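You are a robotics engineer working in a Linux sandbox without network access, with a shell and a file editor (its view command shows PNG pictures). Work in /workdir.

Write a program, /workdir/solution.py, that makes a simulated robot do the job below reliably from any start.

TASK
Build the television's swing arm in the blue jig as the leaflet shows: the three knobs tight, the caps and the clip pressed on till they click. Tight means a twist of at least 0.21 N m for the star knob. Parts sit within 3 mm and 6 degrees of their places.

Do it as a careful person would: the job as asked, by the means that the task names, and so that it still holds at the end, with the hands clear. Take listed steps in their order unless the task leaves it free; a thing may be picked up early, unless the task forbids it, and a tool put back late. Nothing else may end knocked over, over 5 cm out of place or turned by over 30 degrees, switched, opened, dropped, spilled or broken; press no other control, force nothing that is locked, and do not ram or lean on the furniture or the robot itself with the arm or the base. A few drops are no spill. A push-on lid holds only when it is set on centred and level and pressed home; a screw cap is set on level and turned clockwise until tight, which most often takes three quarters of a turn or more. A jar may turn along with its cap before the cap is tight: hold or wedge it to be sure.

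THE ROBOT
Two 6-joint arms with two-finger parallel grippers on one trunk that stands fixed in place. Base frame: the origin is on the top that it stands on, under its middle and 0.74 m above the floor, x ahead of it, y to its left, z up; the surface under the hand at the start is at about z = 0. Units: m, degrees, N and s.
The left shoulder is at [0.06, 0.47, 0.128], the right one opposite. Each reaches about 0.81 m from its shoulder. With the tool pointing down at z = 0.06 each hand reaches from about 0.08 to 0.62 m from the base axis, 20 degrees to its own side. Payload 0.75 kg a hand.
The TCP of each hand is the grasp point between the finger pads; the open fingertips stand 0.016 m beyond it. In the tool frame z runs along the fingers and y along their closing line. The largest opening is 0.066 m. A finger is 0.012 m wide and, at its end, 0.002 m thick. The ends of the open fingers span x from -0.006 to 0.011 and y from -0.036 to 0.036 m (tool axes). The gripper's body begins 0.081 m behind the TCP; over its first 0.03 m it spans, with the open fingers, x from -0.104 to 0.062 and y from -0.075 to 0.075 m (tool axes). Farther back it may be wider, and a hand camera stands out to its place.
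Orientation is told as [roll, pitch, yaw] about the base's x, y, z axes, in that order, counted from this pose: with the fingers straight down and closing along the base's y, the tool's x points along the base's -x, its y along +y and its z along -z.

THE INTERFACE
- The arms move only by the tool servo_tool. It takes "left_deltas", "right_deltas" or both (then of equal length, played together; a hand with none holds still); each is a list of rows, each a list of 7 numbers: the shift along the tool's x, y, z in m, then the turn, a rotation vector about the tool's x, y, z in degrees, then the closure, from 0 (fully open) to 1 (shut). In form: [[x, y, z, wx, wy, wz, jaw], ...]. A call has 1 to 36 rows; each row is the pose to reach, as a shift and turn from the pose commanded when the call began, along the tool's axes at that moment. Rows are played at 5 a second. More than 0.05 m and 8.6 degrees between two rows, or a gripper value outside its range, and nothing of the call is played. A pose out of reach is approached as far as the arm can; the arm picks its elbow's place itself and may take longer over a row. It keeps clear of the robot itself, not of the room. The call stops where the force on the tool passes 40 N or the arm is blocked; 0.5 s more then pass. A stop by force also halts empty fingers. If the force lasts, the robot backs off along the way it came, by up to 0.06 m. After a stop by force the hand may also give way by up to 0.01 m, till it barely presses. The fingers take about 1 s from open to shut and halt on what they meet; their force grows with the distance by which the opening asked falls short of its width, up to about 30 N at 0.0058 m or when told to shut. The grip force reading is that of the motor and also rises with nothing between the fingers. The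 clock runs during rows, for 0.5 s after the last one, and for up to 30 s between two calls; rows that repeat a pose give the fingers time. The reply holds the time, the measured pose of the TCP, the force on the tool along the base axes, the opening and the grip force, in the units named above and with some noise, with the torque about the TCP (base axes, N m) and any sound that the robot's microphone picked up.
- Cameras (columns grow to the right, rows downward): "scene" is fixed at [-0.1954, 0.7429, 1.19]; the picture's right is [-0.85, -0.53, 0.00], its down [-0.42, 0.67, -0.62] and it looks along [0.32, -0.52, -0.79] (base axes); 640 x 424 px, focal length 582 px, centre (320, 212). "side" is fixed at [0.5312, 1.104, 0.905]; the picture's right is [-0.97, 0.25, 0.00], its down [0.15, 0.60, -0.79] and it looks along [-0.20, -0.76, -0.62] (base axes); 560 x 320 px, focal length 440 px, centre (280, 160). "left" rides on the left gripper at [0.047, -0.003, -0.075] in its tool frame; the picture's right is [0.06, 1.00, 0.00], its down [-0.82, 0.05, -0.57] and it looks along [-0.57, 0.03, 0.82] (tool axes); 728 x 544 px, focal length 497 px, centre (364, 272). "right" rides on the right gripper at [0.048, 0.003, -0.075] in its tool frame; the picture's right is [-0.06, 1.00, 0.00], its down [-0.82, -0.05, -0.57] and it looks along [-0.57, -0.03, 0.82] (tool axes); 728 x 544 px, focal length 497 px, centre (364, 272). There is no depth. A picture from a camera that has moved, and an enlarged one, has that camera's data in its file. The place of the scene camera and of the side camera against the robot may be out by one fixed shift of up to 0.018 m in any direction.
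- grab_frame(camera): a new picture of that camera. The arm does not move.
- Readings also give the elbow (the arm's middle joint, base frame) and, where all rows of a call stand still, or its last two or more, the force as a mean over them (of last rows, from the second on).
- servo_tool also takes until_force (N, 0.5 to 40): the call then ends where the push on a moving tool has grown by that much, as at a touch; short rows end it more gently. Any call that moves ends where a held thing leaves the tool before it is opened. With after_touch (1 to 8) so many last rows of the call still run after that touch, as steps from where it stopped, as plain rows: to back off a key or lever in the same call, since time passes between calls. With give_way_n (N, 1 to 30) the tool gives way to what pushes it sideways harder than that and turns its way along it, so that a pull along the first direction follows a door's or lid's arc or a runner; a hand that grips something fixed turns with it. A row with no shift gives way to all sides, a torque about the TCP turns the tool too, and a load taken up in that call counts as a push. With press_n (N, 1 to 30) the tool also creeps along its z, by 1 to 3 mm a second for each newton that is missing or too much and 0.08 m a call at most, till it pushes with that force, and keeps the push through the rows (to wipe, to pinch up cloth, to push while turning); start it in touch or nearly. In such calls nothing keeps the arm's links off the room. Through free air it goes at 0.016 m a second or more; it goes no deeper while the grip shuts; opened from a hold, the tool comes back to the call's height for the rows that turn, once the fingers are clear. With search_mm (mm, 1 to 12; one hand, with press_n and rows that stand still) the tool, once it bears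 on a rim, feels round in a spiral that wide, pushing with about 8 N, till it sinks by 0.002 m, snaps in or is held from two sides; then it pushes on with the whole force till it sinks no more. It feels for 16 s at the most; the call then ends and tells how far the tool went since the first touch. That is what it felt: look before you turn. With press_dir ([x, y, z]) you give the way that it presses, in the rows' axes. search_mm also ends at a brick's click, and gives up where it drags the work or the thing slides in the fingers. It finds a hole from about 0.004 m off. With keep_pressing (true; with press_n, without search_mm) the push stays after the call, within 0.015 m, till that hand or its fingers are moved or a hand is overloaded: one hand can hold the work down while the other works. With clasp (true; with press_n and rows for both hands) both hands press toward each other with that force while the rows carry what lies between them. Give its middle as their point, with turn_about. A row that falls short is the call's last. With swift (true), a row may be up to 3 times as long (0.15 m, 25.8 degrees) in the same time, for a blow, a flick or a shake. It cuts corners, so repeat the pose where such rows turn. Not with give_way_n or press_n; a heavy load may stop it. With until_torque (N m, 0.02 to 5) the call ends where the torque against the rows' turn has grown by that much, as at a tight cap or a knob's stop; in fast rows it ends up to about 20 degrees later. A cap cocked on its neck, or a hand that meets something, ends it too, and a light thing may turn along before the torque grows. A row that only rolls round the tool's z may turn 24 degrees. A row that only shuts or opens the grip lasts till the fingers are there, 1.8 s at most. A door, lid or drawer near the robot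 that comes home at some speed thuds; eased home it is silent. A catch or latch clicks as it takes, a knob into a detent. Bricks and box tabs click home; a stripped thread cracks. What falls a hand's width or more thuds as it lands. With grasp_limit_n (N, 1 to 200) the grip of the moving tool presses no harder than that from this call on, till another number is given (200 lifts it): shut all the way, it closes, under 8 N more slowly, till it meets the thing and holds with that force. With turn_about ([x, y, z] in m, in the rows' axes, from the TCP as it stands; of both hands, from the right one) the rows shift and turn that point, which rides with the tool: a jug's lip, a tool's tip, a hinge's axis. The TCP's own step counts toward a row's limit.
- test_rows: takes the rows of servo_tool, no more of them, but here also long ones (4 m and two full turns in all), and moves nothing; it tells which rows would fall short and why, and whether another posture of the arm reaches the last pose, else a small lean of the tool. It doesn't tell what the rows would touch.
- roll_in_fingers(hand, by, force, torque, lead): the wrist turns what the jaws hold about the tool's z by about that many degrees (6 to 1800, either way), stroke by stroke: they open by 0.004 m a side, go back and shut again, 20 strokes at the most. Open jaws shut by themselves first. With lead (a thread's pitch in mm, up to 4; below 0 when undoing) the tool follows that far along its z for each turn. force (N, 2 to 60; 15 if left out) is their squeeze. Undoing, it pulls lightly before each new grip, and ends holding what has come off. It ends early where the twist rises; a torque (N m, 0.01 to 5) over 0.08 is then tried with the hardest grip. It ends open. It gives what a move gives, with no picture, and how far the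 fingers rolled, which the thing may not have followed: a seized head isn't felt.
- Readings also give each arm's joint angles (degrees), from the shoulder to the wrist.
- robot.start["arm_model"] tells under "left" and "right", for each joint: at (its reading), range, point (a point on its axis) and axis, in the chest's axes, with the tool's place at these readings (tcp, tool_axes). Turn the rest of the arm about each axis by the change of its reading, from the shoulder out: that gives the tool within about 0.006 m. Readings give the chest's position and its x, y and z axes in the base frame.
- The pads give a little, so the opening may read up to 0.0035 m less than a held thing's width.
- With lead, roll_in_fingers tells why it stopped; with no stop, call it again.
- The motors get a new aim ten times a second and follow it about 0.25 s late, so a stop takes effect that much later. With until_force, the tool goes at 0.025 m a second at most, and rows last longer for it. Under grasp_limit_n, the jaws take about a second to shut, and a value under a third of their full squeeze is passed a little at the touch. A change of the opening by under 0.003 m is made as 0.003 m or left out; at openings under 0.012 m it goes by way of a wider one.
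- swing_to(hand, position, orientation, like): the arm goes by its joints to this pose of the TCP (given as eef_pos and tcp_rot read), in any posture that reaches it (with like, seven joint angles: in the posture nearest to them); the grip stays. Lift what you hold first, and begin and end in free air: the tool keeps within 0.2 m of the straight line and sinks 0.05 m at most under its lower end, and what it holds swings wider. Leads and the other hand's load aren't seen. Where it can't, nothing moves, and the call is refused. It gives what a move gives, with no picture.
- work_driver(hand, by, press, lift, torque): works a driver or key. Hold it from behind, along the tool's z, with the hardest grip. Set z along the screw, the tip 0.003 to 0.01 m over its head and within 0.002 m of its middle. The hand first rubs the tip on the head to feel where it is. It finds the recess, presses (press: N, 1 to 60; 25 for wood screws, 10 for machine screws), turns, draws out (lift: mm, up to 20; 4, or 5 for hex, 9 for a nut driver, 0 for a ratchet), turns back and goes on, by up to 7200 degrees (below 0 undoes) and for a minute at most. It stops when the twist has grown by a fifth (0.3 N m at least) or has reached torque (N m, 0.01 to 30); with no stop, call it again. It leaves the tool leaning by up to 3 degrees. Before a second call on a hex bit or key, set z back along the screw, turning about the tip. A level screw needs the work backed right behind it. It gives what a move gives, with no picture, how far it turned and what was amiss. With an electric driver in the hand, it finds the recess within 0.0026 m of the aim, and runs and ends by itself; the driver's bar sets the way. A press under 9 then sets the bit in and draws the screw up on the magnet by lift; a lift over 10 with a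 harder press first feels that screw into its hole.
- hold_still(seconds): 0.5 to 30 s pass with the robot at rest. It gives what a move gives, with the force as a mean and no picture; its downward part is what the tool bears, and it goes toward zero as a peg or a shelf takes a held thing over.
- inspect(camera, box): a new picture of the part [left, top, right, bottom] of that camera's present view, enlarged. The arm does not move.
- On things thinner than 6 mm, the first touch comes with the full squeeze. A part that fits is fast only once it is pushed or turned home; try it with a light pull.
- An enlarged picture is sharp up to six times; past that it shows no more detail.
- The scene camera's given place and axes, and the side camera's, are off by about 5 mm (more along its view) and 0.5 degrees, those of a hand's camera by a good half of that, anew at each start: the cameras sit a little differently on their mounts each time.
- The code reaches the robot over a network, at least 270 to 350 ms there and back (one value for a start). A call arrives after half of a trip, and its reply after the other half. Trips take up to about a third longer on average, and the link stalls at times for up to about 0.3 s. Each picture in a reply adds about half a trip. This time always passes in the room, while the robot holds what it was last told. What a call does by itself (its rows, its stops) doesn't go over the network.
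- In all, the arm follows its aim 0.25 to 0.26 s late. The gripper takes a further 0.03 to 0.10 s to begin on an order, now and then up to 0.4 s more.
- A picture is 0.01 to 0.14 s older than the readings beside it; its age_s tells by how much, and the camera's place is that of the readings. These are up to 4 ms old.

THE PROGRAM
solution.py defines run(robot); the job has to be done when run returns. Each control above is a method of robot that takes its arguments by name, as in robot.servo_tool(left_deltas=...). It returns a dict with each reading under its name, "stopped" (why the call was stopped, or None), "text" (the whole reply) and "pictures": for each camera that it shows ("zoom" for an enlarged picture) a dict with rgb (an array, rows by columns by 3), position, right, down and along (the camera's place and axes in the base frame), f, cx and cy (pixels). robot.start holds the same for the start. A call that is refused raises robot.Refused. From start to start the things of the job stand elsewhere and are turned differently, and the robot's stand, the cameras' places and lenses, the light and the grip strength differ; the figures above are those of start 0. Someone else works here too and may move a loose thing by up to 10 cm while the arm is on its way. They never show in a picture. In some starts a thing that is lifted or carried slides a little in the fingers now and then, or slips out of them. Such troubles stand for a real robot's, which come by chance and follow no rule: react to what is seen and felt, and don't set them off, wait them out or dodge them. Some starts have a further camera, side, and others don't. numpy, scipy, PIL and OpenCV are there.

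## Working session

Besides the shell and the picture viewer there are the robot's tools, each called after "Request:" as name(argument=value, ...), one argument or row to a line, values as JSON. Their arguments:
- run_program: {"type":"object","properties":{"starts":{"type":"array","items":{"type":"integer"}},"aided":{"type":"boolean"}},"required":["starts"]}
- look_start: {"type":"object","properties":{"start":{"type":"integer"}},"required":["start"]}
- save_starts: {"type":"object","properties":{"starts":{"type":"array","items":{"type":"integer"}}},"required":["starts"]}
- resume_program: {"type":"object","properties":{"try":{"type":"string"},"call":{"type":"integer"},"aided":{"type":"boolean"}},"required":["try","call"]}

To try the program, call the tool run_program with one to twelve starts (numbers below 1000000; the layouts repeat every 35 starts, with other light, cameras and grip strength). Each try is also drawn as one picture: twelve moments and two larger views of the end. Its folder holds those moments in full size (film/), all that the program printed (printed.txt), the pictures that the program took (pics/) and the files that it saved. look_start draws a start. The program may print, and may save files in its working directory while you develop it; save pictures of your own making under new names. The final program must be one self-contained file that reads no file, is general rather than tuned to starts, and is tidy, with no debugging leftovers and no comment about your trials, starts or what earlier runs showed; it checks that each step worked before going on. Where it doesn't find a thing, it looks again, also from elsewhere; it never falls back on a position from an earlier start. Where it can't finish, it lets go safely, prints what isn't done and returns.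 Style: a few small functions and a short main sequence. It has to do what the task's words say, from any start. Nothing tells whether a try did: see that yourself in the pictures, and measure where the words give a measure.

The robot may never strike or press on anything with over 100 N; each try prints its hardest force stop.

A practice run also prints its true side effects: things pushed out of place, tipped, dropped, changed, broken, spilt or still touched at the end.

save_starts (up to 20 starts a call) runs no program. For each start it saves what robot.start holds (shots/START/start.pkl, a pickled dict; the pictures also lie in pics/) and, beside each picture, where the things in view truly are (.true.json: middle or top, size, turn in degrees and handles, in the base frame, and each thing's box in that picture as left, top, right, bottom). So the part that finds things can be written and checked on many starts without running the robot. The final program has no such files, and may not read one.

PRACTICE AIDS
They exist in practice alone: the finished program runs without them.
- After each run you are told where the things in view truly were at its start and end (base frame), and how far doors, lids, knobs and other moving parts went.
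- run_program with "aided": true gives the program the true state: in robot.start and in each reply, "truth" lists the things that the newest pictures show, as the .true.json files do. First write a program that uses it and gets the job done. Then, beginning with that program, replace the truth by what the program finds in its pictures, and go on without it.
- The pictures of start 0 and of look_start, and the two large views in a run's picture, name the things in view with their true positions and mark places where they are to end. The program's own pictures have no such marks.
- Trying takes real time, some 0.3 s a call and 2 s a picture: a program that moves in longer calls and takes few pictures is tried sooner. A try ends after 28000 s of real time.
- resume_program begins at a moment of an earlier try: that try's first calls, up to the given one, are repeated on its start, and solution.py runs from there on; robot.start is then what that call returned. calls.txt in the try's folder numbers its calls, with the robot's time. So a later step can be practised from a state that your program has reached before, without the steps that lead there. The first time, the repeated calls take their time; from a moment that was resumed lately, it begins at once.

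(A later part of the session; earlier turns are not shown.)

```bash
cd /workdir && cat src/55_search.py src/60_cell.py src/70_handle.py
```

```text
# ---------------------------------------------------------------- finding the things

BENCH_GRID = np.mgrid[-680:680:6, -340:400:6, 0:1].T[0] * MM


def lying(name, tilt):
    """The pose in which the thing lies over the origin when it is tilted so."""
    points = carry(turn(*tilt), SHAPES[name].points)
    return shift(*-(points.min(0) + points.max(0))[:2] / 2, -points[:, 2].min()) @ turn(*tilt)


def spun(shape, pose, yaw):
    """The pose turned about the upright through the shape's middle."""
    middle = shift(*carry(pose, shape.middle))
    return middle @ turn(z=yaw) @ inv(middle) @ pose


def named(things, name):
    return next(thing for thing in things if thing.name == name)


def screened(view, things):
    view.screens = view.screens[:1] + things
    return view


def likely_spots(views, name, bench):
    """Where the views, taken together, show a patch of the thing's colour; the largest comes first."""
    grid = carry(bench.pose @ at(z=4), BENCH_GRID)
    votes, weights = np.zeros((2, *grid.shape[:2]))
    for view in views:
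        distances = norm(grid - view.pose[:3, 3], axis=2)
        seen = (distances < .7) & (grid[..., 0] > .02)
        seen[seen] = view.shows(grid[seen])
        seen = ndimage.binary_erosion(seen, iterations=2 if KINDS[name].colour == "grey" else 1)
        columns, rows = view.project(grid[seen]).round().astype(int).T
        votes[seen] += view.mask(KINDS[name].colour)[rows, columns] / distances[seen] ** 4
        weights[seen] += 1 / distances[seen] ** 4
    size = min(SHAPES[name].radius, .06) / .006
    share = np.subtract(*(ndimage.gaussian_filter(votes / (weights + 1), size * k) for k in (.5, 1.5)))
    peaks = (share == ndimage.maximum_filter(share, int(size) * 2 + 1)) & (share > .01)
    return grid[peaks][np.argsort(-share[peaks])] * (1, 1, 0)


def colour_match(view, name, pose):
    """How well the thing's outline at this pose agrees with the patch of its colour, from 0 to 1."""
    if KINDS[name].colour == "grey":
        return 1.
    shape, eye = SHAPES[name], view.pose[:3, 3]
    middle = carry(pose, shape.middle)
    spots = middle + np.mgrid[-1:1:30j, -1:1:30j].reshape(2, -1).T * 1.2 * shape.radius @ view.pose[:3, :2].T
    inside = shape.hides(carry(inv(pose), eye), carry(inv(pose), 2 * spots - eye)).reshape(30, 30)
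    seen = view.shows(view.ground(view.project(spots), middle[2])) & ndimage.binary_dilation(inside, iterations=4).ravel()
    columns, rows = view.project(spots[seen]).round().astype(int).T
    coloured, inside = view.mask(KINDS[name].colour)[rows, columns], inside.ravel()[seen]
    return min(1., (coloured & inside).sum() / (1 + (coloured | inside).sum()) / .6)


def in_sight(view, shape, pose):
    """One if most of the shape is in sight, and less as more of it is screened."""
    return min(1., view.shows(carry(pose, shape.points * .9 + shape.middle * .1)).mean() / .7)


def best_views(views, spot, radius):
    """The views that show most of the ground about the spot, and from nearest."""
    ring = spot + np.r_[circle(8), circle(4) / 2] * radius + UP * .025
    worths = np.array([view.shows(ring).mean() ** 2 / norm(spot - view.pose[:3, 3]) for view in views])
    return [views[k] for k in np.argsort(-worths)[:3] if worths[k] >= .5 * worths.max()]


def recognise(views, name, spot, reach, tilts):
    """The pose near the spot at which the views show the thing best, with a score."""
    shape, kind = SHAPES[name], KINDS[name]
    views = best_views(views, spot, shape.radius * .7)
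    step = 5 if shape.radius > .06 else 10 if shape.radius > .03 else 15
    tries = [slide(views[0], shape, shift(*spot) @ turn(z=yaw) @ lying(name, tilt), reach) for tilt in tilts
             for yaw in range(0, 360 if sum(tilt) % 180 else kind.period or 1, step)]
    tries = [slide(views[0], shape, spun(shape, pose, yaw), reach / 2) for pose, _ in sorted(tries, key=second)[-12:]
             for yaw in (-step / 2, 0, step / 2)]
    tries = sorted(tries, key=second)[-12:]
    slack = (8, 8, 8, 10, 10, 6) if name == "plate" else (5, 5, 1, .5, .5, 6)
    fits = [fit(views[:1], shape, pose, slack, 6 if name == "plate" else 3) for pose, _ in tries]
    fits = [fit(views, shape, pose, slack, 3) for pose, _ in sorted(fits, key=second)[-5:]]
    return max(((pose, score * max(colour_match(view, name, pose) * in_sight(view, shape, pose) for view in views))
                for pose, score in fits), key=second)


def find_all(views, name, known, count):
    """Up to so many things of this name that the views show beside the known ones."""
    spots = likely_spots([screened(view, known) for view in views], name, named(known, "bench"))
    tilts, finds = KINDS[name].tilts, []
    for ways, spot in itertools.product((tilts[:1], tilts[1:]), spots[:count + 4]):
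        if ways and sum(score > .55 for _, score in finds) < count:
            pose, score = recognise(views, name, spot, .01 + SHAPES[name].radius * .7, ways)
            finds = sorted(finds + [(Thing(name, pose), score)], key=second, reverse=True)
            finds = [(thing, score) for k, (thing, score) in enumerate(finds) if score > .35
                     and all(norm(other.middle - thing.middle) > thing.shape.radius for other, _ in finds[:k])]
    LOG(name,[(t.middle.round(3),round(float(s),2)) for t,s in finds])  #D
    return [thing for thing, _ in finds[:count]]


def find_furniture(hands, views, jig):
    """The jig, the robot's feet, the bench and the leaflet that stands behind the jig."""
    things = [Thing("jig", jig), Thing("pole", np.eye(4))] + [Thing("arm's foot", shift(*hand.shoulder[:2])) for hand in hands]
    views = [screened(view, things) for view in views]
    leaflet, behind = SHAPES["leaflet"], jig @ at(130, 215, 0, 90)
    views = best_views(views, behind[:3, 3], .15)
    tries = [slide(view, leaflet, behind @ at(0, y, 0, yaw), .06) for view in views for y in (-100, 0, 100) for yaw in range(-12, 13, 3)]
    fits = [fit(views, leaflet, pose, (20, 20, 2, .5, 1, 3), 8) for pose, _ in sorted(tries, key=second)[-6:]]
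    return things + [Thing("bench", jig @ at(145, 28)), Thing("leaflet", max(fits, key=second)[0])]


def find_washers(views, board):
    """The washers on the board's pegs: a row of white nylon ones and a row of steel ones."""
    ways = []
    for yaw in (0, 180):
        places = [(name, carry(board.pose @ turn(z=yaw), np.array([x, y, 18]) * MM)) for x in (-64, 0, 64)
                  for name, y in (("nylon washer", 32), ("steel washer", -32))]
        finds = [(name, *recognise(views, name, spot, .006, [(0, 0)])) for name, spot in places]
        ways.append(([Thing(name, pose) for name, pose, _ in finds], sum(score for *_, score in finds)))
    return max(ways, key=second)[0]


def find_things(hands, views, jig):
    things = find_furniture(hands, views, jig)
    for name in KINDS:
        if "washer" not in name:
            things += find_all(views, name, things, KINDS[name].count)
        if name == "board" == things[-1].name:
            things += find_washers(views, things[-1])
    return things


# ---------------------------------------------------------------- moving among the things

@functools.lru_cache(16)
def gripper_points(opening):
    """Points on the hand, in the tool's frame, and the room that each of them needs."""
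    fingers = [(x, side * (opening / 2 / MM + y), 15.5 - up) for side in (1, -1) for up in (0, 6, 14, 24, 36, 50, 66, 82)
               for x in np.linspace(-2 - .37 * up, 9 + (.2 if up < 40 else .3) * up, 3) for y in (0, 1.6 + .45 * up)]
    body = [np.mgrid[-36:30:4j, -75:75:7j, -120:-81:3j], np.mgrid[35:62:2j, -24:24:3j, -110:-72:3j],
            np.mgrid[-108:-50:4j, -35:35:4j, -135:-92:3j], np.mgrid[-40:40:3j, -40:40:3j, -220:-150:3j]]
    points = np.concatenate([fingers] + [box.reshape(3, -1).T for box in body]) * MM
    return points, np.clip((TIP[2, 3] - points[:, 2]) * .06, 0, .015)


class Cell:
    """The two hands and all that is known of the things about them."""

    def __init__(self, robot):
        self.hands = [Hand(robot, side) for side in ("left", "right")]
        self.things = []
        for hand in self.hands:
            hand.swing(hand.home)
        views = []
        for hand in self.hands:
            views += survey(hand)
            find_eye(hand, views[-len(SURVEY):])
            hand.swing(hand.home)
        self.things = find_things(self.hands, views, find_jig(self.hands, [view.hand.placed(view) for view in views]))
        self.built = [named(self.things, "jig")]
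        SURVEYED(self, views)  #D

    def others(self, *things):
        return [thing for thing in self.things if thing not in things]

    def room(self, points, needs, *ignored):
        """How far the points stay from the things, beyond what they need."""
        middle = points.mean(0)
        near = [thing for thing in self.others(*ignored)
                if norm(thing.middle - middle) < thing.shape.radius + norm(points - middle, axis=1).max() + .03]
        return min([(thing.distance(points) - needs).min() for thing in near] + [.03])

    def route(self, hand, goal, height):
        """The joint angles of a way up to the height, across and down to the goal, with the room that it leaves."""
        ends = [hand.raised(pose, height) for pose in (hand.pose, goal)]
        across = np.linspace(*map(hand.joints_for, ends), 25)
        points, needs = gripper_points(round(hand.width, 3))
        if hand.part:
            load = carry(hand.held, hand.part.shape.edges[::8, :3])
            points, needs = np.r_[points, load], np.r_[needs, 0 * load[:, 0]]
        rooms = [self.room(carry(hand.pose_at(joints), points), needs, hand.part) for joints in across]
        return [*hand.line(hand.pose, ends[0]), *across[1:], *hand.line(ends[1], goal)], min(rooms)

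    def travel(self, hand, goal):
        """Takes the hand to the pose over whatever lies between, with the other hand out of the way."""
        for other in self.hands:
            if other is not hand and norm(gap(other.pose, other.home)[:3]) > .05 and goal is not hand.home:
                self.travel(other, other.home)
        for height in np.arange(.06, HIGH + .001, .025):
            route, room = self.route(hand, goal, height)
            if room > .018:
                break
        if not hand.follow(route, .8):
            raise Trouble(f"the {hand.side} arm is held up")

    def look(self, hand, *wanted):
        """A picture in which all but the wanted things count as screens."""
        view = hand.look()
        if hand.part:
            hand.part.move_to(hand.pose @ hand.held)
        return screened(view, self.others(*wanted))


# ---------------------------------------------------------------- choosing grips

GRIPS = {  # where the pads go (mm), their turns about z, the width there, and the most lean when it is built in
    "nylon washer": ((0, 0, 3), (0,), 32, 31), "steel washer": ((0, 0, 3.5), (0,), 30, 31),
    "bush": ((0, 0, 13), (0,), 17.5, 31), "knob": ((0, 0, 8), (0,), 30, 1),
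    "long arm": ((78, 0, 13), (0, 180), 23.5, 31), "short arm": ((62, 0, 13), (0, 180), 23.5, 31),
    "swivel head": ((24, 0, 15), (0, 180), 23.5, 31), "plate": ((0, 0, 3), (0, 180), 56, 46),
    "cap": ((0, 0, 8), (0,), 14.5, 31), "clip": ((0, 0, 9), (0, 180), 17.5, 21),
}
LEANS = sorted({*range(-180, 180, 10), 45, -45})
HOVER, TO_TAKE, TO_LEAVE = .04, .016, .008
Hold = collections.namedtuple("Hold", "worth pose")
Step = collections.namedtuple("Step", "worth thing hand grip start end final")


@functools.lru_cache(None)
def grips(name):
    """The poses of the tool in the part's frame."""
    spot, yaws, *_ = GRIPS[name]
    pad = at(z=PAD[2, 3] / MM) if name == "knob" else PAD
    return np.array([at(*spot, yaw) @ turn(y=lean) @ DOWN @ inv(pad) for yaw in yaws for lean in LEANS])


def opening_for(name, spare):
    return min(OPEN, GRIPS[name][2] * MM + spare)


def lean_of(tools):
    return np.degrees(np.arccos(np.clip(-tools[..., 2, 2], -1, 1)))


def holds(cell, thing, pose, period, most_lean=56, rise=HOVER, spare=TO_TAKE):
    """The best Hold for each hand and grip that can take the thing at this pose and raise it."""
    found, (points, needs) = {}, gripper_points(opening_for(thing.name, spare))
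    for yaw in range(0, 360, period or 20):
        turned = pose @ turn(z=yaw)
        tools = turned @ grips(thing.name)
        for k, hand in itertools.product(np.flatnonzero((lean_of(tools) < most_lean) & (abs(tools[:, 2, 1]) < .4)), cell.hands):
            joints, tool = hand.joints_for(tools[k]), tools[k]
            leeway = min(hand.leeway(tool), hand.leeway(shift(z=rise) @ tool))
            cloud = carry(tool, points)
            if leeway < 0 or (cloud[:, 2] - needs).min() < -.004:
                continue
            room = cell.room(np.r_[cloud, cloud + UP * rise / 2], np.r_[needs, needs], thing)
            worth = (min(leeway / 12, 1) + min(room / .004, 1) - 2 - (lean_of(tool) / 40) ** 2 - 3 * abs(tool[2, 1])
                     - .2 * (joints[5] / 150) ** 2)
            if room > -.001 and worth > found.get((hand, k), (-np.inf,))[0]:
                found[hand, k] = Hold(worth, turned)
    return found


def rest_poses(cell, thing):
    """Poses in which the thing could be laid down for a new grip: between the arms, and where it is."""
    spots = sorted(np.mgrid[.12:.5:.03, -.15:.16:.03, 0:1].reshape(3, -1).T,
                   key=lambda spot: max(norm(spot - hand.shoulder) for hand in cell.hands))
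    poses, used = [], []
    for spot in [thing.middle * (1, 1, 0), *spots]:
        if len(used) < 4 and all(norm(spot - other) > .05 for other in used) and cell.room(spot[None], .012, thing) > .025:
            ways = [shift(*spot) @ turn(z=yaw) @ lying(thing.name, tilt) for tilt in KINDS[thing.name].tilts[:2]
                    for yaw in range(0, 360 if sum(tilt) % 180 else KINDS[thing.name].period or 1, 30)]
            ways = [pose for pose in ways if cell.room(carry(pose, thing.shape.edges[::4, :3]), 0, thing) > .012]
            poses, used = poses + ways, used + [spot] * bool(ways)
    return poses


def next_step(cell, things, goal, rise):
    """The first step of the best way to get one of the things to the goal, if need be by laying it down between."""
    name, period = things[0].name, KINDS[things[0].name].period
    starts = [(thing, holds(cell, thing, thing.pose, period)) for thing in things]
    ahead = final = holds(cell, things[0], goal, period * (name != "knob"), GRIPS[name][3], rise, TO_LEAVE)

    def best(starts):
        steps = [Step(hold.worth + ahead[way].worth, thing, way[0], grips(name)[way[1]], hold.pose, ahead[way].pose,
                      ahead[way] is final.get(way)) for thing, start in starts for way, hold in start.items() if way in ahead]
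        return max(steps, key=lambda step: step.worth, default=None)

    step = best(starts)
    if step is None or step.worth < -1.3:
        start = max(starts, key=lambda start: max([hold.worth for hold in start[1].values()], default=-np.inf))
        rests = [holds(cell, start[0], pose, period) for pose in rest_poses(cell, start[0])]
        ahead = dict(final)
        for rest in rests * 3:
            onward = max([hold.worth + ahead[way].worth for way, hold in rest.items() if way in ahead], default=-99) - 1
            ahead.update({way: Hold(hold.worth + onward, hold.pose) for way, hold in rest.items()
                          if hold.worth + onward > ahead.get(way, (-50,))[0]})
        step = max(filter(None, [step, best([start])]), key=lambda step: step.worth, default=None)
    if step is None:
        raise Trouble(f"no hand can bring the {name} to its place")
    LOG('step', name, step.hand.side, round(step.worth, 2), 'final' * step.final, step.start[:3, 3], lean_of(step.start @ step.grip), step.end[:3, 3], lean_of(step.end @ step.grip), step.hand.joints_for(step.end @ step.grip))  #D
    return step


# ---------------------------------------------------------------- taking and leaving

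def take(cell, step):
    """Looks at the thing from close by, grips it and lifts it."""
    hand, thing, pose = step.hand, step.thing, step.start
    hand.opening = OPEN
    cell.travel(hand, shift(z=HOVER) @ pose @ step.grip)
    view = cell.look(hand, thing)
    pose, _ = max((slide(view, thing.shape, spun(thing.shape, pose, yaw), .012) for yaw in (0, -3, 3)), key=second)
    pose, score = fit([view], thing.shape, pose, (4, 4, 3, .5, .5, 5), 8)
    SHOW('take', view, [(thing.shape, pose)], score, g6(step.start, pose))  #D
    if score < .4:
        raise Trouble(f"the {thing.name} is not where it was")
    thing.move_to(pose)
    tool = pose @ step.grip
    tool = shift(z=max(0, MM - carry(tool, gripper_points(0)[0])[:, 2].min())) @ tool
    hand.opening = opening_for(thing.name, TO_TAKE)
    hand.follow(hand.line(hand.pose, shift(z=.8 * HOVER) @ tool) + hand.line(shift(z=.8 * HOVER) @ tool, tool), .25)
    LOG('at grip', g6(tool, hand.pose))  #D
    hand.set_jaws(0)
    LOG('width', hand.width, g6(tool, hand.pose))  #D
    hand.part, hand.held = thing, inv(hand.pose) @ pose
    hand.held = shift(y=-carry(hand.held, np.array(GRIPS[thing.name][0]) * MM)[1]) @ hand.held
    hand.glide(shift(z=HOVER) @ tool)


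def sight_held(hand, view):
    """Measures how the part sits in the fingers."""
    pose, score = fit([view], hand.part.shape, hand.pose @ hand.held, (2, .4, 2, 1, 5, 2), 10, hand.pose @ PAD)
    SHOW('held', view, [(hand.part.shape, pose)], score, g6(hand.held, inv(hand.pose) @ pose))  #D
    if score < .4:
        raise Trouble(f"the {hand.part.name} is not in the fingers as it should be")
    hand.held = inv(hand.pose) @ pose
    hand.part.move_to(pose)


def sight_work(cell, view, spot):
    """The small move that lays the built work, about the spot, on its picture."""
    work = Shape()
    for thing in cell.built:
        work.join(thing.shape, thing.pose)
    work.crop(spot, .07)
    move, score = fit([screened(view, cell.others(*cell.built))], work, np.eye(4), (3, 3, 2, .3, .3, .5), 8, shift(*spot))
    SHOW('work', view, [(work, move)], score, g6(shift(*spot), move @ shift(*spot)))  #D
    return move


def bring(cell, step, rise):
    """Carries the part to just over its post. Gives the tool's pose for the part's seat."""
    hand = step.hand
    tool = step.end @ step.grip
    cell.travel(hand, shift(z=rise + .015) @ tool @ shift(-.022))
    view = cell.look(hand, step.thing)
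    sight_held(hand, view)
    seat = sight_work(cell, view, step.end[:3, 3]) @ step.end
    tool = seat @ inv(hand.held)
    hand.follow(hand.line(hand.pose, shift(z=rise + .012) @ tool) + hand.line(shift(z=rise + .012) @ tool, shift(z=rise + .003) @ tool), .2)
    LOG('over', g6(seat, hand.pose @ hand.held))  #D
    return seat


def leave(cell, hand, rise):
    """Opens the fingers a little and rises."""
    thing, hand.part = hand.part, None
    thing.move_to(hand.pose @ hand.held)
    hand.set_jaws(hand.width + TO_LEAVE + .002)
    hand.glide(shift(z=rise) @ hand.pose)


def lay_down(cell, step):
    hand = step.hand
    cell.travel(hand, shift(z=HOVER) @ step.end @ step.grip)
    sight_held(hand, cell.look(hand, step.thing))
    tool = step.end @ inv(hand.held)
    hand.glide(shift(z=-.002) @ tool, .2, False)
    LOG('laid', g6(step.end, hand.pose @ hand.held))  #D
    leave(cell, hand, HOVER)
    step.thing.move_to(step.end)
```

```bash
cd /workdir && cat dev/debug.py dev/t1.py dev/lib.py dev/build.sh dev/mont.py; cat runs/012_start12/log.txt
```

```text
import os, pickle, time, traceback
cv2.setNumThreads(1)
np.set_printoptions(suppress=True,linewidth=250,precision=3)
ST=dict(calls=0,clock=0,last=None,n=0)
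def g6(a,b): return (gap(a,b)*[1e3,1e3,1e3,1,1,1]).round(1)
def LOG(*a):
    with open('log.txt','a') as f: print(f"[{ST['calls']} {ST['clock']:.0f}s]",*[round(float(x),4) if isinstance(x,(float,np.floating)) else x for x in a],file=f)
def draw(view,items,crop=True,size=None,pad=15):
    pts=[view.trace(view.lines(s,T),T)[0] for s,T in items]; allp=np.concatenate(pts+[np.zeros((0,2))]); H,W=view.rgb.shape[:2]
    x0,y0,w,h=0,0,W,H
    if crop and len(allp):
        c=(allp.min(0)+allp.max(0))/2; e=(allp.max(0)-allp.min(0))+2*pad; w=max(e[0],e[1]*4/3); h=w*3/4; x0,y0=c[0]-w/2,c[1]-h/2
    k=(size or 728)/w
    im=cv2.warpAffine(np.ascontiguousarray(view.rgb[...,::-1]),np.array([[k,0,-x0*k],[0,k,-y0*k]]),(int(w*k+.5),int(h*k+.5)),flags=cv2.INTER_CUBIC)
    im=(255*(im/255.)**.8).astype(np.uint8)
    for p,col in zip(pts,[(0,255,0),(255,0,255),(255,255,0),(0,255,255)]*9):
        for u,v in p: cv2.circle(im,(int((u-x0)*k*16),int((v-y0)*k*16)),10,col,-1,cv2.LINE_AA,4)
    return im
def SHOW(tag,view,items,*a):
    os.makedirs('dbg',exist_ok=True); ST['n']+=1; name=f"{ST['calls']:03d}{'abcdefghij'[ST['n']%10]}_{tag}"
    cv2.imwrite(f"dbg/{name}.jpg",draw(view,items,True,600,30),[1,92]); LOG(name[3:],*a)
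    pickle.dump(dict(png=cv2.imencode('.png',view.rgb)[1],pose=view.pose,f=view.f,centre=view.centre,cast=view.hand.cast,width=view.hand.width,tool=view.hand.pose,
        screens=[(t.name,t.pose) for t in view.screens],items=[(next((k for k,v in SHAPES.items() if v is s),None),T) for s,T in items],built=[(t.name,t.pose) for t in ST['cell'].built] if 'cell' in ST else []),open(f"dbg/{name}.pkl",'wb'))
class Spy:
    def __init__(s,r): s.r=r; s.start=r.start; s.Refused=r.Refused
    def __getattr__(s,name):
        def call(**k):
            ST['calls']+=1; ST['n']=-1; r=getattr(s.r,name)(**k); ST['clock']=r.get('clock',ST['clock']); ST['last']=r
            if r.get('truth'): ST['truth']=r['truth']
            with open('replies.txt','a') as f: print(ST['calls'],name,{a:(len(b) if 'deltas' in a else b) for a,b in k.items()},r['text'].replace('\n',' | '),file=f)
            if r.get('stopped'): LOG('STOPPED',r['stopped'])
            return r
        return call
def SURVEYED(cell,views):
    out={h.side:dict(mount=h.mount,views=[(cv2.imencode('.png',v.rgb)[1],v.joints) for v in views if v.hand is h]) for h in cell.hands}
    pickle.dump((out,cell.hands[0].robot.start.get('truth')),open('survey.pkl','wb')); LOG([h.flaws.round(1) for h in cell.hands],g6(np.eye(4),cell.built[0].pose)); SAVE(cell)
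def SAVE(cell):
    ST['cell']=cell; os.makedirs('state',exist_ok=True); ix=lambda t:cell.things.index(t) if t else None
    pickle.dump(dict(hands=[{**h.__dict__,'robot':None,'part':ix(h.part)} for h in cell.hands],things=[(t.name,t.pose) for t in cell.things],built=[ix(t) for t in cell.built]),open(f"state/{ST['calls']}.pkl",'wb')); LOG('SAVED',len(cell.built)-1,'built')
def RESTORE(robot):
    robot=Spy(robot)
    if robot.start.get('clock',1)==0: return Cell(robot)
    run,call=open('/workdir/dev/resume.txt').read().split(); d=pickle.load(open(f'/workdir/runs/{run}/state/{call}.pkl','rb')); ST['calls']=int(call)
    c=Cell.__new__(Cell); c.things=[Thing(*t) for t in d['things']]; c.built=[c.things[i] for i in d['built']]; c.hands=[]
    for h in d['hands']:
        c.hands.append(Hand.__new__(Hand)); c.hands[-1].__dict__={**h,'robot':robot,'part':None if h['part'] is None else c.things[h['part']]}
    ST['cell']=c; return c
def TRUE(name,near):
    ts=[t for t in ST.get('truth',[]) if name in t['name']]
    if ts: t=min(ts,key=lambda t:norm(t['centre']-near)); LOG('TRUE',t['name'],t['centre'],t['yaw'],t['tilt'],t['foot_top_z'])
def run(robot):
    try:
        cell=RESTORE(robot); seat=cell.built[0].pose@FIRST_SEAT
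        jobs=[('nylon washer',0,27.5),('bush',4,27.5),('long arm',7,27),('steel washer',29,48.5),('knob',33,48.5)]
        for name,z,edge in jobs[len(cell.built)-1:]:
            goal=seat@at(z=z); rise=(POST-z)*MM
            while True:
                step=next_step(cell,[t for t in cell.others(*cell.built) if t.name==name],goal,rise+.015); hand=step.hand
                take(cell,step)
                if step.final: break
                lay_down(cell,step)
            S=bring(cell,step,rise); tool=S@inv(hand.held); SAVE(cell)
            def state(tag):
                v=cell.look(hand,step.thing); P,sc=fit([v],step.thing.shape,hand.pose@hand.held,(2,.4,2,1,5,2),10,hand.pose@PAD)
                SHOW(tag,v,[(step.thing.shape,P)],sc,g6(S,hand.pose@hand.held),g6(S,P),hand.force); TRUE(name,P[:3,3])
            state('over')
            hand.glide(shift(z=(edge-z-6)*MM)@tool,.12,False); state('edge')
            if name=='knob':
                for k in range(3):
                    r=hand.note(hand.robot.roll_in_fingers(hand=hand.side,by=720,force=20,torque=.3,lead=1.25)); LOG(r['text'][:600]); state('rolled')
                return
            if gap(S,hand.pose@hand.held)[2]>(edge-z-3)*MM: LOG(hand.press(5,3)[:500]); state('search')
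            hand.glide(shift(z=-MM)@tool,.12,False); state('down')
            leave(cell,hand,rise+.015); step.thing.move_to(step.end); cell.built.append(step.thing); v=cell.look(hand); TRUE(name,S[:3,3]); sight_work(cell,v,S[:3,3]); SAVE(cell)
    except Exception: LOG(traceback.format_exc())
import glob, pickle, json, sys, os, time
sys.path.insert(0,'/workdir/dev')
for f in sorted(glob.glob('/workdir/src/*.py')): exec(compile(open(f).read(),f,'exec'))
from mont import mont
LOG=SHOW=lambda *a,**k:None
np.set_printoptions(suppress=True,linewidth=200,precision=4)
def load(run):
    start,L=pickle.load(open(f'/workdir/runs/{run}/log.pkl','rb')); V={}
    for l in L:
        if l[0] in('snap','zoom'):
            r=l[4] if l[0]=='snap' else l[3]; p=dict(list(r['pictures'].values())[0]); p['rgb']=cv2.imread(f'/workdir/runs/{run}/{l[2]}.png')[...,::-1].copy()
            v=View(p); v.cam=l[1]; v.name=l[2]; v.read=l[3]; v.truth=r.get('truth'); V[l[2]]=v
    return start,V
def draw(view,items,crop=True,size=None,pad=15):
    pts=[view.trace(view.lines(s,T),T)[0] for s,T in items]; allp=np.concatenate(pts); H,W=view.rgb.shape[:2]
    x0,y0,w,h=0,0,W,H
    if crop and len(allp):
        c=(allp.min(0)+allp.max(0))/2; e=(allp.max(0)-allp.min(0))+2*pad; w=max(e[0],e[1]*4/3); h=w*3/4; x0,y0=c[0]-w/2,c[1]-h/2
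    k=(size or 728)/w
    im=cv2.warpAffine(np.ascontiguousarray(view.rgb[...,::-1]),np.array([[k,0,-x0*k],[0,k,-y0*k]]),(int(w*k+.5),int(h*k+.5)),flags=cv2.INTER_CUBIC)
    im=(255*(im/255.)**.7).astype(np.uint8)
    for p,col in zip(pts,[(0,255,0),(255,0,255),(255,255,0),(0,255,255)]*9):
        for u,v in p: cv2.circle(im,(int((u-x0)*k*16),int((v-y0)*k*16)),10,col,-1,cv2.LINE_AA,4)
    return im
def refine(make,par,free,obs,rounds=(3,2,1.5,1,1)):
    """obs: list of [view,pose,slack]; joint fit of shape parameters and per-view poses"""
    from scipy.spatial import cKDTree
    par=dict(par); p0=dict(par); prior=[o[1].copy() for o in obs]; n=len(free)
    for sp in rounds:
        cache={}
        N=n+6*len(obs); A=np.eye(N); b=np.zeros(N); A[:n,:n]/=4; b[:n]=-np.array([par[k]-p0[k] for k in free])/4; sc=[]
        for i,(v,T,sl) in enumerate(obs):
            kw=getattr(v,'kw',{})
            if str(kw) not in cache: cache[str(kw)]=make(**{**par,**kw}),[make(**{**par,**kw,k:par[k]+.05}) for k in free]
            S,Sd=cache[str(kw)]; ln=v.lines(S,T)
            if len(ln[0])<8: sc.append(0); continue
            J,off,w=edge_terms(v,ln,T,sp); scale=np.array(sl)*([MM]*3+[np.pi/180]*3); Jp=np.zeros((len(off),n)); sc.append(w.mean())
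            for j,D in enumerate(Sd):
                P,t=D.outline(carry(inv(T),v.pose[:3,3])); _,idx=cKDTree(np.c_[P,t*.01]).query(np.c_[ln[0],ln[1]*.01])
                d=P[idx]-ln[0]; tm=unit(t[idx]+ln[1]); d-=tm*(d*tm).sum(1,keepdims=True); d[norm(d,axis=1)>.4*MM]=0
                Jp[:,j]=(J[:,:3]*d).sum(1)/.05
            Jf=np.c_[Jp,J*scale]; ix=np.r_[:n,n+6*i:n+6*i+6]
            A[np.ix_(ix,ix)]+=Jf.T*w@Jf; b[ix]+=Jf.T*w@off
            b[ix[n:]]-=gap(np.eye(4),inv(prior[i])@T)/MM**np.array([1,1,1,0,0,0])/sl
        x=np.linalg.solve(A,b)
        for j,k in enumerate(free): par[k]+=x[j]
        for i,o in enumerate(obs):
            s=x[n+6*i:n+6*i+6]*o[2]; o[1]=o[1]@shift(*s[:3]*MM)@turn(*s[3:])
    print({k:round(float(par[k]),2) for k in free},np.round(sc[:12],2))
    return par

import inspect
def defaults(f): return {k:p.default for k,p in inspect.signature(f).parameters.items()}
DOWN_=turn(y=180)
def tool_of(r,side):
    T=shift(*r[side+'_eef_pos']); T[:3,:3]=Rotation.from_euler('xyz',r[side+'_tcp_rot'],degrees=True).as_matrix(); return T@DOWN_
def g6(a,b): return gap(a,b)*[1e3,1e3,1e3,1,1,1]
def load_survey(run):
    out,truth=pickle.load(open(f'/workdir/runs/{run}/survey.pkl','rb')); hands=[]; views={}
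    for side,o in out.items():
        h=Hand.__new__(Hand); h.side=side; h.shoulder=o.get('shoulder',np.array([.06,.47 if side=='left' else -.47,.128])); h.flaws=np.zeros(12); h.drift=np.eye(4); h.eye=h.mount=o['mount']; h.part=None; h.width=OPEN
        vs=[]
        for png,j in o['views']:
            v=View(dict(rgb=cv2.imdecode(png,1),f=o.get('f',497),cx=364,cy=272,position=(0,0,0),right=(1,0,0),down=(0,1,0),along=(0,0,1)))
            v.joints=j; v.fingers=finger_shape(OPEN,.8); v.hand=h; vs.append(h.placed(v))
        h.joints=j; hands.append(h); views[h]=vs
    return hands,views,truth
def calibrated(run):
    hands,V,truth=load_survey(run); views=sum(V.values(),[])
    for h in hands: find_eye(h,V[h]); [h.placed(v) for v in V[h]]
    return hands,views,find_jig(hands,views),truth
def mosaic(views,frame=np.eye(4),xr=(-.15,.85),yr=(-1,1),res=.003):
    G=np.mgrid[xr[1]:xr[0]:-res,yr[1]:yr[0]:-res,0:1].transpose(1,2,3,0)[:,:,0]; G=carry(frame,G); im=np.zeros(G.shape,np.uint8); best=np.full(G.shape[:2],9.)
    for v in views:
        d=norm(G-v.pose[:3,3],axis=2); ok=d<best; ok[ok]=v.shows(G[ok]); c,r=v.project(G[ok]).round().astype(int).T; im[ok]=v.rgb[r,c,::-1]; best[ok]=d[ok]
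    return im
RUNS=['011_start%d'%k for k in(0,3,5,8,11,12,21,22)]+['010_start16','010_start26']
def offline_cell(run):
    f=f'/tmp/cell_{run}.pkl'
    if not os.path.exists(f):
        hands,views,jig,truth=calibrated(run); pickle.dump(([h.__dict__ for h in hands],[(t.name,t.pose) for t in find_things(hands,views,jig)]),open(f,'wb'))
    hs,ts=pickle.load(open(f,'rb')); c=Cell.__new__(Cell); c.hands=[Hand.__new__(Hand) for _ in hs]
    for h,d in zip(c.hands,hs): h.__dict__=d; h.home=shift(.3, h.shoulder[1] * .95, HIGH) @ DOWN
    c.things=[Thing(*t) for t in ts]; c.built=c.things[:1]; return c
#!/bin/bash
# build.sh [extra files...]  -> solution.py (debug) ; build.sh final -> stripped
cd /workdir
if [ "$1" = final ]; then cat src/*.py | grep -v '#D$' > solution.py; else cat src/*.py dev/debug.py "$@" > solution.py; fi
python3 -c "import runpy;runpy.run_path('solution.py')"
import sys, cv2, numpy as np
def mont(files,cols=3,w=520,out='/workdir/view/a.png',labels=None):
    ims=[]
    for n,f in enumerate(files):
        im=cv2.imread(f) if isinstance(f,str) else f
        im=cv2.resize(im,(w,int(w*im.shape[0]/im.shape[1])),interpolation=cv2.INTER_AREA if w<im.shape[1] else cv2.INTER_CUBIC)
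        t=labels[n] if labels else (f.split('/')[-1][:-4] if isinstance(f,str) else '')
        cv2.putText(im,str(t),(4,16),0,0.5,(0,0,255),1); ims.append(im)
    h=max(i.shape[0] for i in ims)
    ims=[np.pad(i,((0,h-i.shape[0]),(0,0),(0,0))) for i in ims]
    while len(ims)%cols: ims.append(ims[0]*0)
    cv2.imwrite(out,np.vstack([np.hstack(ims[k:k+cols]) for k in range(0,len(ims),cols)]))
if __name__=='__main__': mont(sys.argv[3:],int(sys.argv[1]),int(sys.argv[2]))
[54 92s] board [(array([ 0.279, -0.506,  0.009]), 0.78)]
[54 92s] rack [(array([0.417, 0.207, 0.01 ]), 0.79)]
[54 92s] swivel head [(array([0.103, 0.291, 0.017]), 0.72)]
[54 92s] long arm [(array([ 0.109, -0.217,  0.034]), 0.88)]
[54 92s] clip [(array([0.305, 0.173, 0.007]), 0.67)]
[54 92s] cap [(array([ 0.379, -0.285,  0.006]), 0.91), (array([ 0.391, -0.374,  0.007]), 0.89)]
[54 92s] bush [(array([ 0.426, -0.502,  0.012]), 0.81), (array([ 0.479, -0.44 ,  0.012]), 0.79), (array([ 0.448, -0.334,  0.011]), 0.72)]
[54 92s] knob [(array([ 0.44 , -0.577,  0.011]), 0.86), (array([ 0.403, -0.234,  0.01 ]), 0.83), (array([ 0.405, -0.707,  0.011]), 0.81)]
[54 92s] short arm [(array([0.43 , 0.075, 0.034]), 0.65)]
[54 92s] plate [(array([0.156, 0.145, 0.006]), 0.47)]
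[54 92s] [array([ 0.5, -0.1,  0. , -1.9,  0.2, -0.1,  1.7,  3.3, -2.8,  0. , -0.2, -0. ]), array([-0.1, -0.1, -0. ,  0.2,  0.5,  2.4,  1.1,  0.4, -0.8, -0.3,  0.1,  0. ])] [288.5 -43.8   0.    0.    0.  -90. ]
[54 92s] SAVED 0 built
[54 92s] step nylon washer right -0.61 final [ 0.242 -0.568  0.018] 0.4753 [ 0.289 -0.044  0.033] 0.0 [ 62.139  30.933  80.322  -0.237  68.359 -36.31 ]
[56 116s] a_take 0.899 [-1.5  0.4  0.  -0.1 -0.2  3.2]
[57 120s] at grip [-1.6  3.8 -0.6 -0.3 -0.   0.1]
[58 121s] width 0.0287 [-2.   3.5 -1.1 -0.3 -0.   0.2]
[62 131s] a_held 0.8298 [-0.1  0.  -0.4 -0.5  0.4 -0. ]
[62 131s] b_work 0.6403 [-0.2 -1.2  1.1 -0.7  0.4  0. ]
[63 135s] over [ 0.2 -2.  40.3 -0.8  0.4 -0. ]
[63 135s] SAVED 0 built
[64 135s] a_over 0.8305 [ 0.4 -1.8 40.1 -0.6  0.4 -0. ] [ 0.4 -1.7 40.  -0.3  0.5 -0. ] [ 4.8 10.8  2.2]
[64 135s] TRUE nylon washer [0.289, -0.047, 0.077] -152.0 2 [0.074, 0.08]
[66 138s] a_edge 0.827 [ 1.2  0.7 29.7  0.6 -0.5 -0.1] [ 1.2  0.6 29.9  0.5 -0.4 -0.1] [3.6 4.8 5.6]
[66 138s] TRUE nylon washer [0.289, -0.044, 0.067] -152.0 0 [0.064, 0.069]
[67 147s] STOPPED stopped in row 10 (right hand): it sank and bears again, or is held from two sides; the commanded pose is now the measured one
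[67 147s] clock: 147.4
left_eef_pos: [0.2998, 0.4485, 0.2579]
left_tcp_rot: [0.4, -0.2, 0.1]
left_ft_force: [0.2, 1.6, 1.8]
left_mean force: [-8.33, -0.19, -7.21]
left_moment: [-0.09, 0.09, -0.02]
left_width: 0.066
left_grasp_force: 0.0
left_joint angles: [5.4, -22.2, 0.0, 106.6, -0.4, 95.5, 5.5]
left_elbow: [0.0021, 0.4759, 0.4281]
right_eef_pos: [0.2882, -0.045, 0.0485]
right_tcp_rot: [-1.4, -0.3, 98.5]
right_ft_force: [3.1, 6.9, 4.4]
right_mean force: [0.44, -1.7, 8.67]
right_moment: [-0.09, 0.07, -0.0
[68 147s] a_search 0.7697 [ 0.3  0.   2.3  0.5 -0.8 -0.3] [ 0.2  0.3  1.8  1.4 -0.8 -0.2] [3.1 6.9 4.4]
[68 147s] TRUE nylon washer [0.288, -0.044, 0.039] -152.0 0 [0.037, 0.041]
[70 150s] a_down 0.764 [ 0.2  0.2  2.6  0.7 -0.3 -0.2] [ 0.2  0.4  2.1  1.5 -0.3 -0.2] [ -8.6 -19.   -0.1]
[70 150s] TRUE nylon washer [0.288, -0.044, 0.039] -152.0 1 [0.037, 0.042]
[73 153s] TRUE nylon washer [0.288, -0.045, 0.036] -152.0 0 [0.034, 0.038]
[73 153s] a_work 0.6439 [-0.2 -0.6 -0.8 -0.1 -0.3 -0.2]
[73 153s] SAVED 1 built
[73 153s] step bush right -0.01 final [ 0.479 -0.44   0.001] 0.0858 [ 0.289 -0.044  0.037] 0.0 [61.943 30.046 79.002 -0.237 70.566  3.494]
[76 162s] a_take 0.7405 [-1.3 -0.2  0.3 -0.1 -0.6 -3. ]
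[77 165s] at grip [ 0.2  5.8 -0.8  0.5 -0.   0. ]
[78 166s] width 0.0162 [ 0.2  5.1 -1.5  0.2 -0.1 -0.1]
[81 173s] a_held 0.7499 [ 0.1  0.2 -0.1 -0.5 -0.5 -0.1]
[81 173s] b_work 0.667 [-0.  -0.7 -1.   0.1 -0.3  0.2]
[82 177s] over [-0.6  0.5 42.1 -0.7 -0.2 -0.1]
[82 177s] SAVED 1 built
[83 177s] a_over 0.7669 [-0.5  0.5 42.2 -0.6 -0.2 -0.1] [-0.5  0.4 42.5 -0.6 -0.3 -0.1] [4.1 8.8 4.4]
[83 177s] TRUE flanged bush [0.288, -0.044, 0.09] 126.0 1 [0.079, 0.102]
[85 180s] a_edge 0.8013 [-0.6  0.1 22.5  0.3 -0.5 -0. ] [-0.8 -0.3 23.  -1.2  0.2 -0. ] [2.3 3.  5.7]
[85 180s] TRUE flanged bush [0.288, -0.044, 0.071] 127.0 2 [0.059, 0.083]
[86 201s] clock: 201.1
left_eef_pos: [0.2998, 0.4485, 0.2579]
left_tcp_rot: [0.4, -0.2, 0.1]
left_ft_force: [1.5, -0.1, 1.2]
left_mean force: [1.21, 0.57, 1.2]
left_moment: [-0.07, 0.07, 0.0]
left_width: 0.066
left_grasp_force: 0.1
left_joint angles: [5.4, -22.2, 0.0, 106.6, -0.4, 95.5, 5.5]
left_elbow: [0.0021, 0.4759, 0.4281]
right_eef_pos: [0.2896, -0.0415, 0.0553]
right_tcp_rot: [-0.7, -0.6, 58.4]
right_ft_force: [1.4, 7.2, 13.2]
right_mean force: [-1.56, -1.27, 9.12]
right_moment: [-0.52, 0.19, -0.01
[87 201s] a_search 0.7755 [ 1.4  1.6 -2.7  0.4 -0.5 -0.1] [-0.1 -0.6  1.2  0.2 -0.2 -0.1] [ 1.4  7.2 13.2]
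[87 201s] TRUE flanged bush [0.288, -0.045, 0.05] 129.0 0 [0.038, 0.061]
[89 203s] a_down 0.4798 [ 1.7  1.8 -2.5  1.1 -0.7 -0. ] [ 0.6  0.6  1.1  2.9 -0.8  0.1] [-2.8 -0.1 20.7]
[89 203s] TRUE flanged bush [0.288, -0.045, 0.05] 129.0 0 [0.038, 0.061]
[92 207s] TRUE flanged bush [0.288, -0.045, 0.05] 135.0 0 [0.038, 0.061]
[92 207s] a_work 0.6579 [-0.2 -1.  -0.3 -0.2  0.2  0.2]
[92 207s] SAVED 2 built
[92 207s] step long arm right -0.01 final [ 0.113 -0.147 -0.001] 0.1042 [ 0.289 -0.044  0.04 ] 0.0 [ 59.398  16.523 100.341  -0.237  62.751 -19.051]
[95 214s] a_take 0.8878 [ 0.  -1.7 -0.3 -0.2 -0.3  0. ]
[96 217s] at grip [ 2.9 -1.3 -0.9  0.1 -0.4 -0.4]
[97 218s] width 0.0238 [ 2.8 -1.3 -1.   0.1 -0.4 -0.4]
[100 225s] a_held 0.7968 [ 0.6 -1.  -1.   0.5 -1.   0.7]
[100 225s] b_work 0.7307 [-0.7 -1.8  0.4 -0.  -0.2 -0. ]
[101 229s] over [ 1.   0.6 39.5  0.   0.2  0. ]
[101 229s] SAVED 2 built
[102 229s] a_over 0.7889 [ 1.5  0.5 39.5  0.1  0.1  0. ] [ 1.3  0.  39.9  0.4  0.3  0. ] [2.  4.5 0.6]
[102 229s] TRUE long arm [0.273, -0.113, 0.116] -104.0 1 [0.08, 0.152]
[104 232s] a_edge 0.7834 [ 1.3 -0.1 19.1  0.5 -0.1 -0.1] [ 1.2 -0.4 20.1  1.3 -0.2 -0. ] [1.9 1.4 6.3]
[104 232s] TRUE long arm [0.272, -0.113, 0.095] -104.0 1 [0.059, 0.132]
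[105 236s] STOPPED stopped in row 10 (right hand): it sank and bears again, or is held from two sides; the commanded pose is now the measured one
[105 236s] clock: 236.3
left_eef_pos: [0.2998, 0.4485, 0.2579]
left_tcp_rot: [0.4, -0.2, 0.1]
left_ft_force: [0.4, 1.4, 1.2]
left_mean force: [1.2, 0.45, 1.08]
left_moment: [-0.08, 0.02, -0.02]
left_width: 0.066
left_grasp_force: 0.0
left_joint angles: [5.4, -22.2, 0.0, 106.6, -0.4, 95.5, 5.5]
left_elbow: [0.0021, 0.4759, 0.4281]
right_eef_pos: [0.2702, -0.1188, 0.0703]
right_tcp_rot: [-0.5, -0.1, 78.6]
right_ft_force: [-3.3, -3.3, -0.7]
right_mean force: [2.03, 2.16, 6.03]
right_moment: [0.03, -0.28, 0.03
[106 236s] a_search 0.4669 [ 1.4 -0.4  8.1  0.7 -0.3 -0.1] [ 1.2 -0.2 11.7  4.6 -0.7 -0.1] [-3.3 -3.3 -0.7]
[106 236s] TRUE long arm [0.271, -0.117, 0.085] -104.0 9 [0.036, 0.134]
[108 239s] a_down 0.4578 [ 1.5 -0.1  8.   0.7 -0.5 -0.2] [ 1.3 -1.4 10.9  4.1 -1.7 -0.1] [-1.4 -5.9 13.7]
[108 239s] TRUE long arm [0.271, -0.117, 0.085] -104.0 9 [0.036, 0.134]
[111 242s] TRUE long arm [0.271, -0.113, 0.076] -103.0 0 [0.041, 0.112]
[111 242s] a_work 0.6631 [-0.6 -1.4  0.4 -0.3 -0.3  0.1]
[111 242s] SAVED 3 built
[111 242s] step steel washer right -0.47 final [ 0.305 -0.572  0.019] 0.1639 [ 0.289 -0.044  0.062] 0.0 [ 62.045  29.075  77.543  -0.237  72.996 -16.404]
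[114 250s] a_take 0.7795 [-1.4  0.8 -0.3 -0.1 -0.1 -3. ]
[115 254s] at grip [ 0.7  1.3 -1.   0.4 -0.5 -0.2]
[116 256s] width 0.0284 [ 0.6  1.3 -1.1  0.4 -0.5 -0.2]
[120 265s] a_held 0.8959 [ 0.6  0.1 -0.2 -0.  -0.5  0. ]
[120 265s] b_work 0.5257 [-0.5 -0.4  0.2  0.2 -0.1 -0.1]
[121 269s] over [ 0.2 -1.5 15.3 -0.7  0.1  0. ]
[121 269s] SAVED 3 built
[122 269s] a_over 0.8429 [ 0.6 -1.3 14.8 -0.6  0.1  0.1] [ 0.6 -1.2 14.8 -0.2  0.3  0.1] [3.1 5.8 3.1]
[122 269s] TRUE steel washer [0.289, -0.045, 0.08] 178.0 1 [0.078, 0.082]
[124 272s] a_edge 0.8602 [ 0.3 -0.3 12.3 -0.2  0.1 -0.1] [ 0.3 -0.2 12.2  0.2  0.1 -0.1] [ 7.4 14.9  1.3]
[124 272s] TRUE steel washer [0.288, -0.044, 0.078] 178.0 1 [0.075, 0.08]
[126 274s] a_down 0.8104 [ 0.7  0.3  2.9  0.6 -0.4 -0.1] [ 0.6 -0.2  2.7  1.3 -0.3 -0.1] [2.8 4.1 6.2]
[126 274s] TRUE steel washer [0.289, -0.044, 0.068] -180.0 1 [0.066, 0.071]
[129 278s] TRUE steel washer [0.288, -0.045, 0.065] -178.0 0 [0.063, 0.067]
[129 278s] a_work 0.5647 [-0.  -0.8  0.3  0.1  0.4  0.1]
[129 278s] SAVED 4 built
[129 278s] step knob right -0.02 final [ 0.403 -0.234  0.001] 0.3333 [ 0.289 -0.044  0.066] 0.0 [ 61.973  28.12   77.458  -0.237  74.037 -16.476]
[131 283s] a_take 0.7034 [-1.8 -1.2  1.6 -0.3  1.  -0. ]
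[132 286s] at grip [-0.9  1.6 -0.7  0.3  0.3  0.1]
[133 287s] width 0.0317 [-1.8  1.4 -1.6  0.3  0.4  0.1]
[136 294s] a_held 0.5291 [0.7 0.2 0.6 1.1 1.1 7.3]
[136 294s] b_work 0.565 [-0.2 -0.9  0.5  0.3 -0.1  0.1]
[137 298s] over [-0.2 -1.6 10.9 -0.8  0.3 -0.2]
[137 298s] SAVED 4 built
[138 298s] a_over 0.4929 [-0.1 -1.4 10.7 -0.7  0.3 -0.2] [ 0.1 -1.5 11.2  0.2 -1.4 -2. ] [ 5.4 10.7  4.8]
[138 298s] TRUE star knob [0.288, -0.046, 0.085] 76.0 3 [0.075, 0.095]
[140 300s] a_edge 0.4797 [-0.  -0.4 10.  -0.4  0.2  0.2] [ 0.1 -0.7 10.4  0.4 -1.5 -1.7] [3.7 8.7 0.5]
[140 300s] TRUE star knob [0.288, -0.045, 0.084] 76.0 3 [0.074, 0.094]
[141 332s] STOPPED the arm has no room for the strokes
[141 332s] clock: 332.5
left_eef_pos: [0.2998, 0.4485, 0.2579]
left_tcp_rot: [0.4, -0.2, 0.1]
left_ft_force: [0.3, 0.4, 0.8]
left_moment: [-0.07, 0.06, -0.01]
left_width: 0.066
left_grasp_force: 0.1
left_joint angles: [5.4, -22.2, 0.0, 106.6, -0.4, 95.5, 5.5]
left_elbow: [0.0021, 0.4759, 0.4281]
right_eef_pos: [0.2891, -0.0429, 0.0919]
right_tcp_rot: [-2.5, 1.6, -115.4]
right_ft_force: [1.4, 6.1, 0.2]
right_moment: [-0.45, -0.02, 0.04]
right_width: 0.031
right_grasp_force: 18.8
right_joint angles: [60.7, 27.0, 0.0, 77.8, 2.7, 73.7, 175.3]
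right_elbow: [0.1528, -0.3051, 0.3681]
chest position: [0.0001, 0.
[142 332s] a_rolled 0.3671 [ -0.2   0.9   8.1   4.8  -5.  158.5] [  0.1   0.7   8.6   4.4  -5.6 168.4] [1.4 6.1 0.2]
[142 332s] TRUE star knob [0.288, -0.045, 0.082] -107.0 0 [0.074, 0.091]
[143 359s] STOPPED the arm has no room for the strokes
[143 359s] clock: 359.2
left_eef_pos: [0.2998, 0.4485, 0.2579]
left_tcp_rot: [0.4, -0.2, 0.1]
left_ft_force: [1.4, -0.1, 1.1]
left_moment: [-0.08, 0.06, -0.05]
left_width: 0.066
left_grasp_force: 0.1
left_joint angles: [5.4, -22.2, 0.0, 106.6, -0.4, 95.5, 5.5]
left_elbow: [0.0021, 0.4759, 0.4281]
right_eef_pos: [0.2894, -0.0431, 0.0913]
right_tcp_rot: [-3.6, 1.7, -116.2]
right_ft_force: [3.9, 10.3, 6.1]
right_moment: [-0.47, -0.15, -0.01]
right_width: 0.031
right_grasp_force: 18.6
right_joint angles: [60.3, 27.0, 0.0, 78.0, 3.8, 73.5, 175.3]
right_elbow: [0.154, -0.306, 0.368]
chest position: [0.0001, 0.
[144 359s] a_rolled 0.3235 [ -0.4   0.7   7.5   6.1  -5.5 157.7] [ -0.3  -0.1   8.1   6.9  -3.6 164. ] [ 3.9 10.3  6.1]
[144 359s] TRUE star knob [0.288, -0.045, 0.082] -106.0 0 [0.074, 0.091]
[145 420s] clock: 419.5
left_eef_pos: [0.2998, 0.4485, 0.2578]
left_tcp_rot: [0.4, -0.2, 0.1]
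left_ft_force: [1.1, 0.1, -0.1]
left_mean force: [0.72, 0.49, 0.88]
left_moment: [-0.08, 0.06, -0.07]
left_width: 0.066
left_grasp_force: 0.2
left_joint angles: [5.5, -22.2, 0.0, 106.6, -0.4, 95.5, 5.5]
left_elbow: [0.0021, 0.4759, 0.4281]
right_eef_pos: [0.2899, -0.0397, 0.0665]
right_tcp_rot: [-4.7, 0.6, -117.0]
right_ft_force: [2.3, 5.2, 4.1]
right_mean force: [2.38, 4.94, 5.05]
right_moment: [-0.38, 0.11, 0.08]
right_width: 0.066
right_grasp_force: 0.0
right_joint angles: [60.0, 29.8, 0.0, 78.2, 5.0, 71.6, 1
[146 420s] a_rolled 0.286 [ -0.2   4.  -17.2   7.9  -4.4 156.8] [ -0.3   4.5 -18.2   6.7  -6.3 153.7] [2.3 5.2 4.1]
[146 420s] TRUE star knob [0.288, -0.045, 0.082] -106.0 0 [0.074, 0.091]
```

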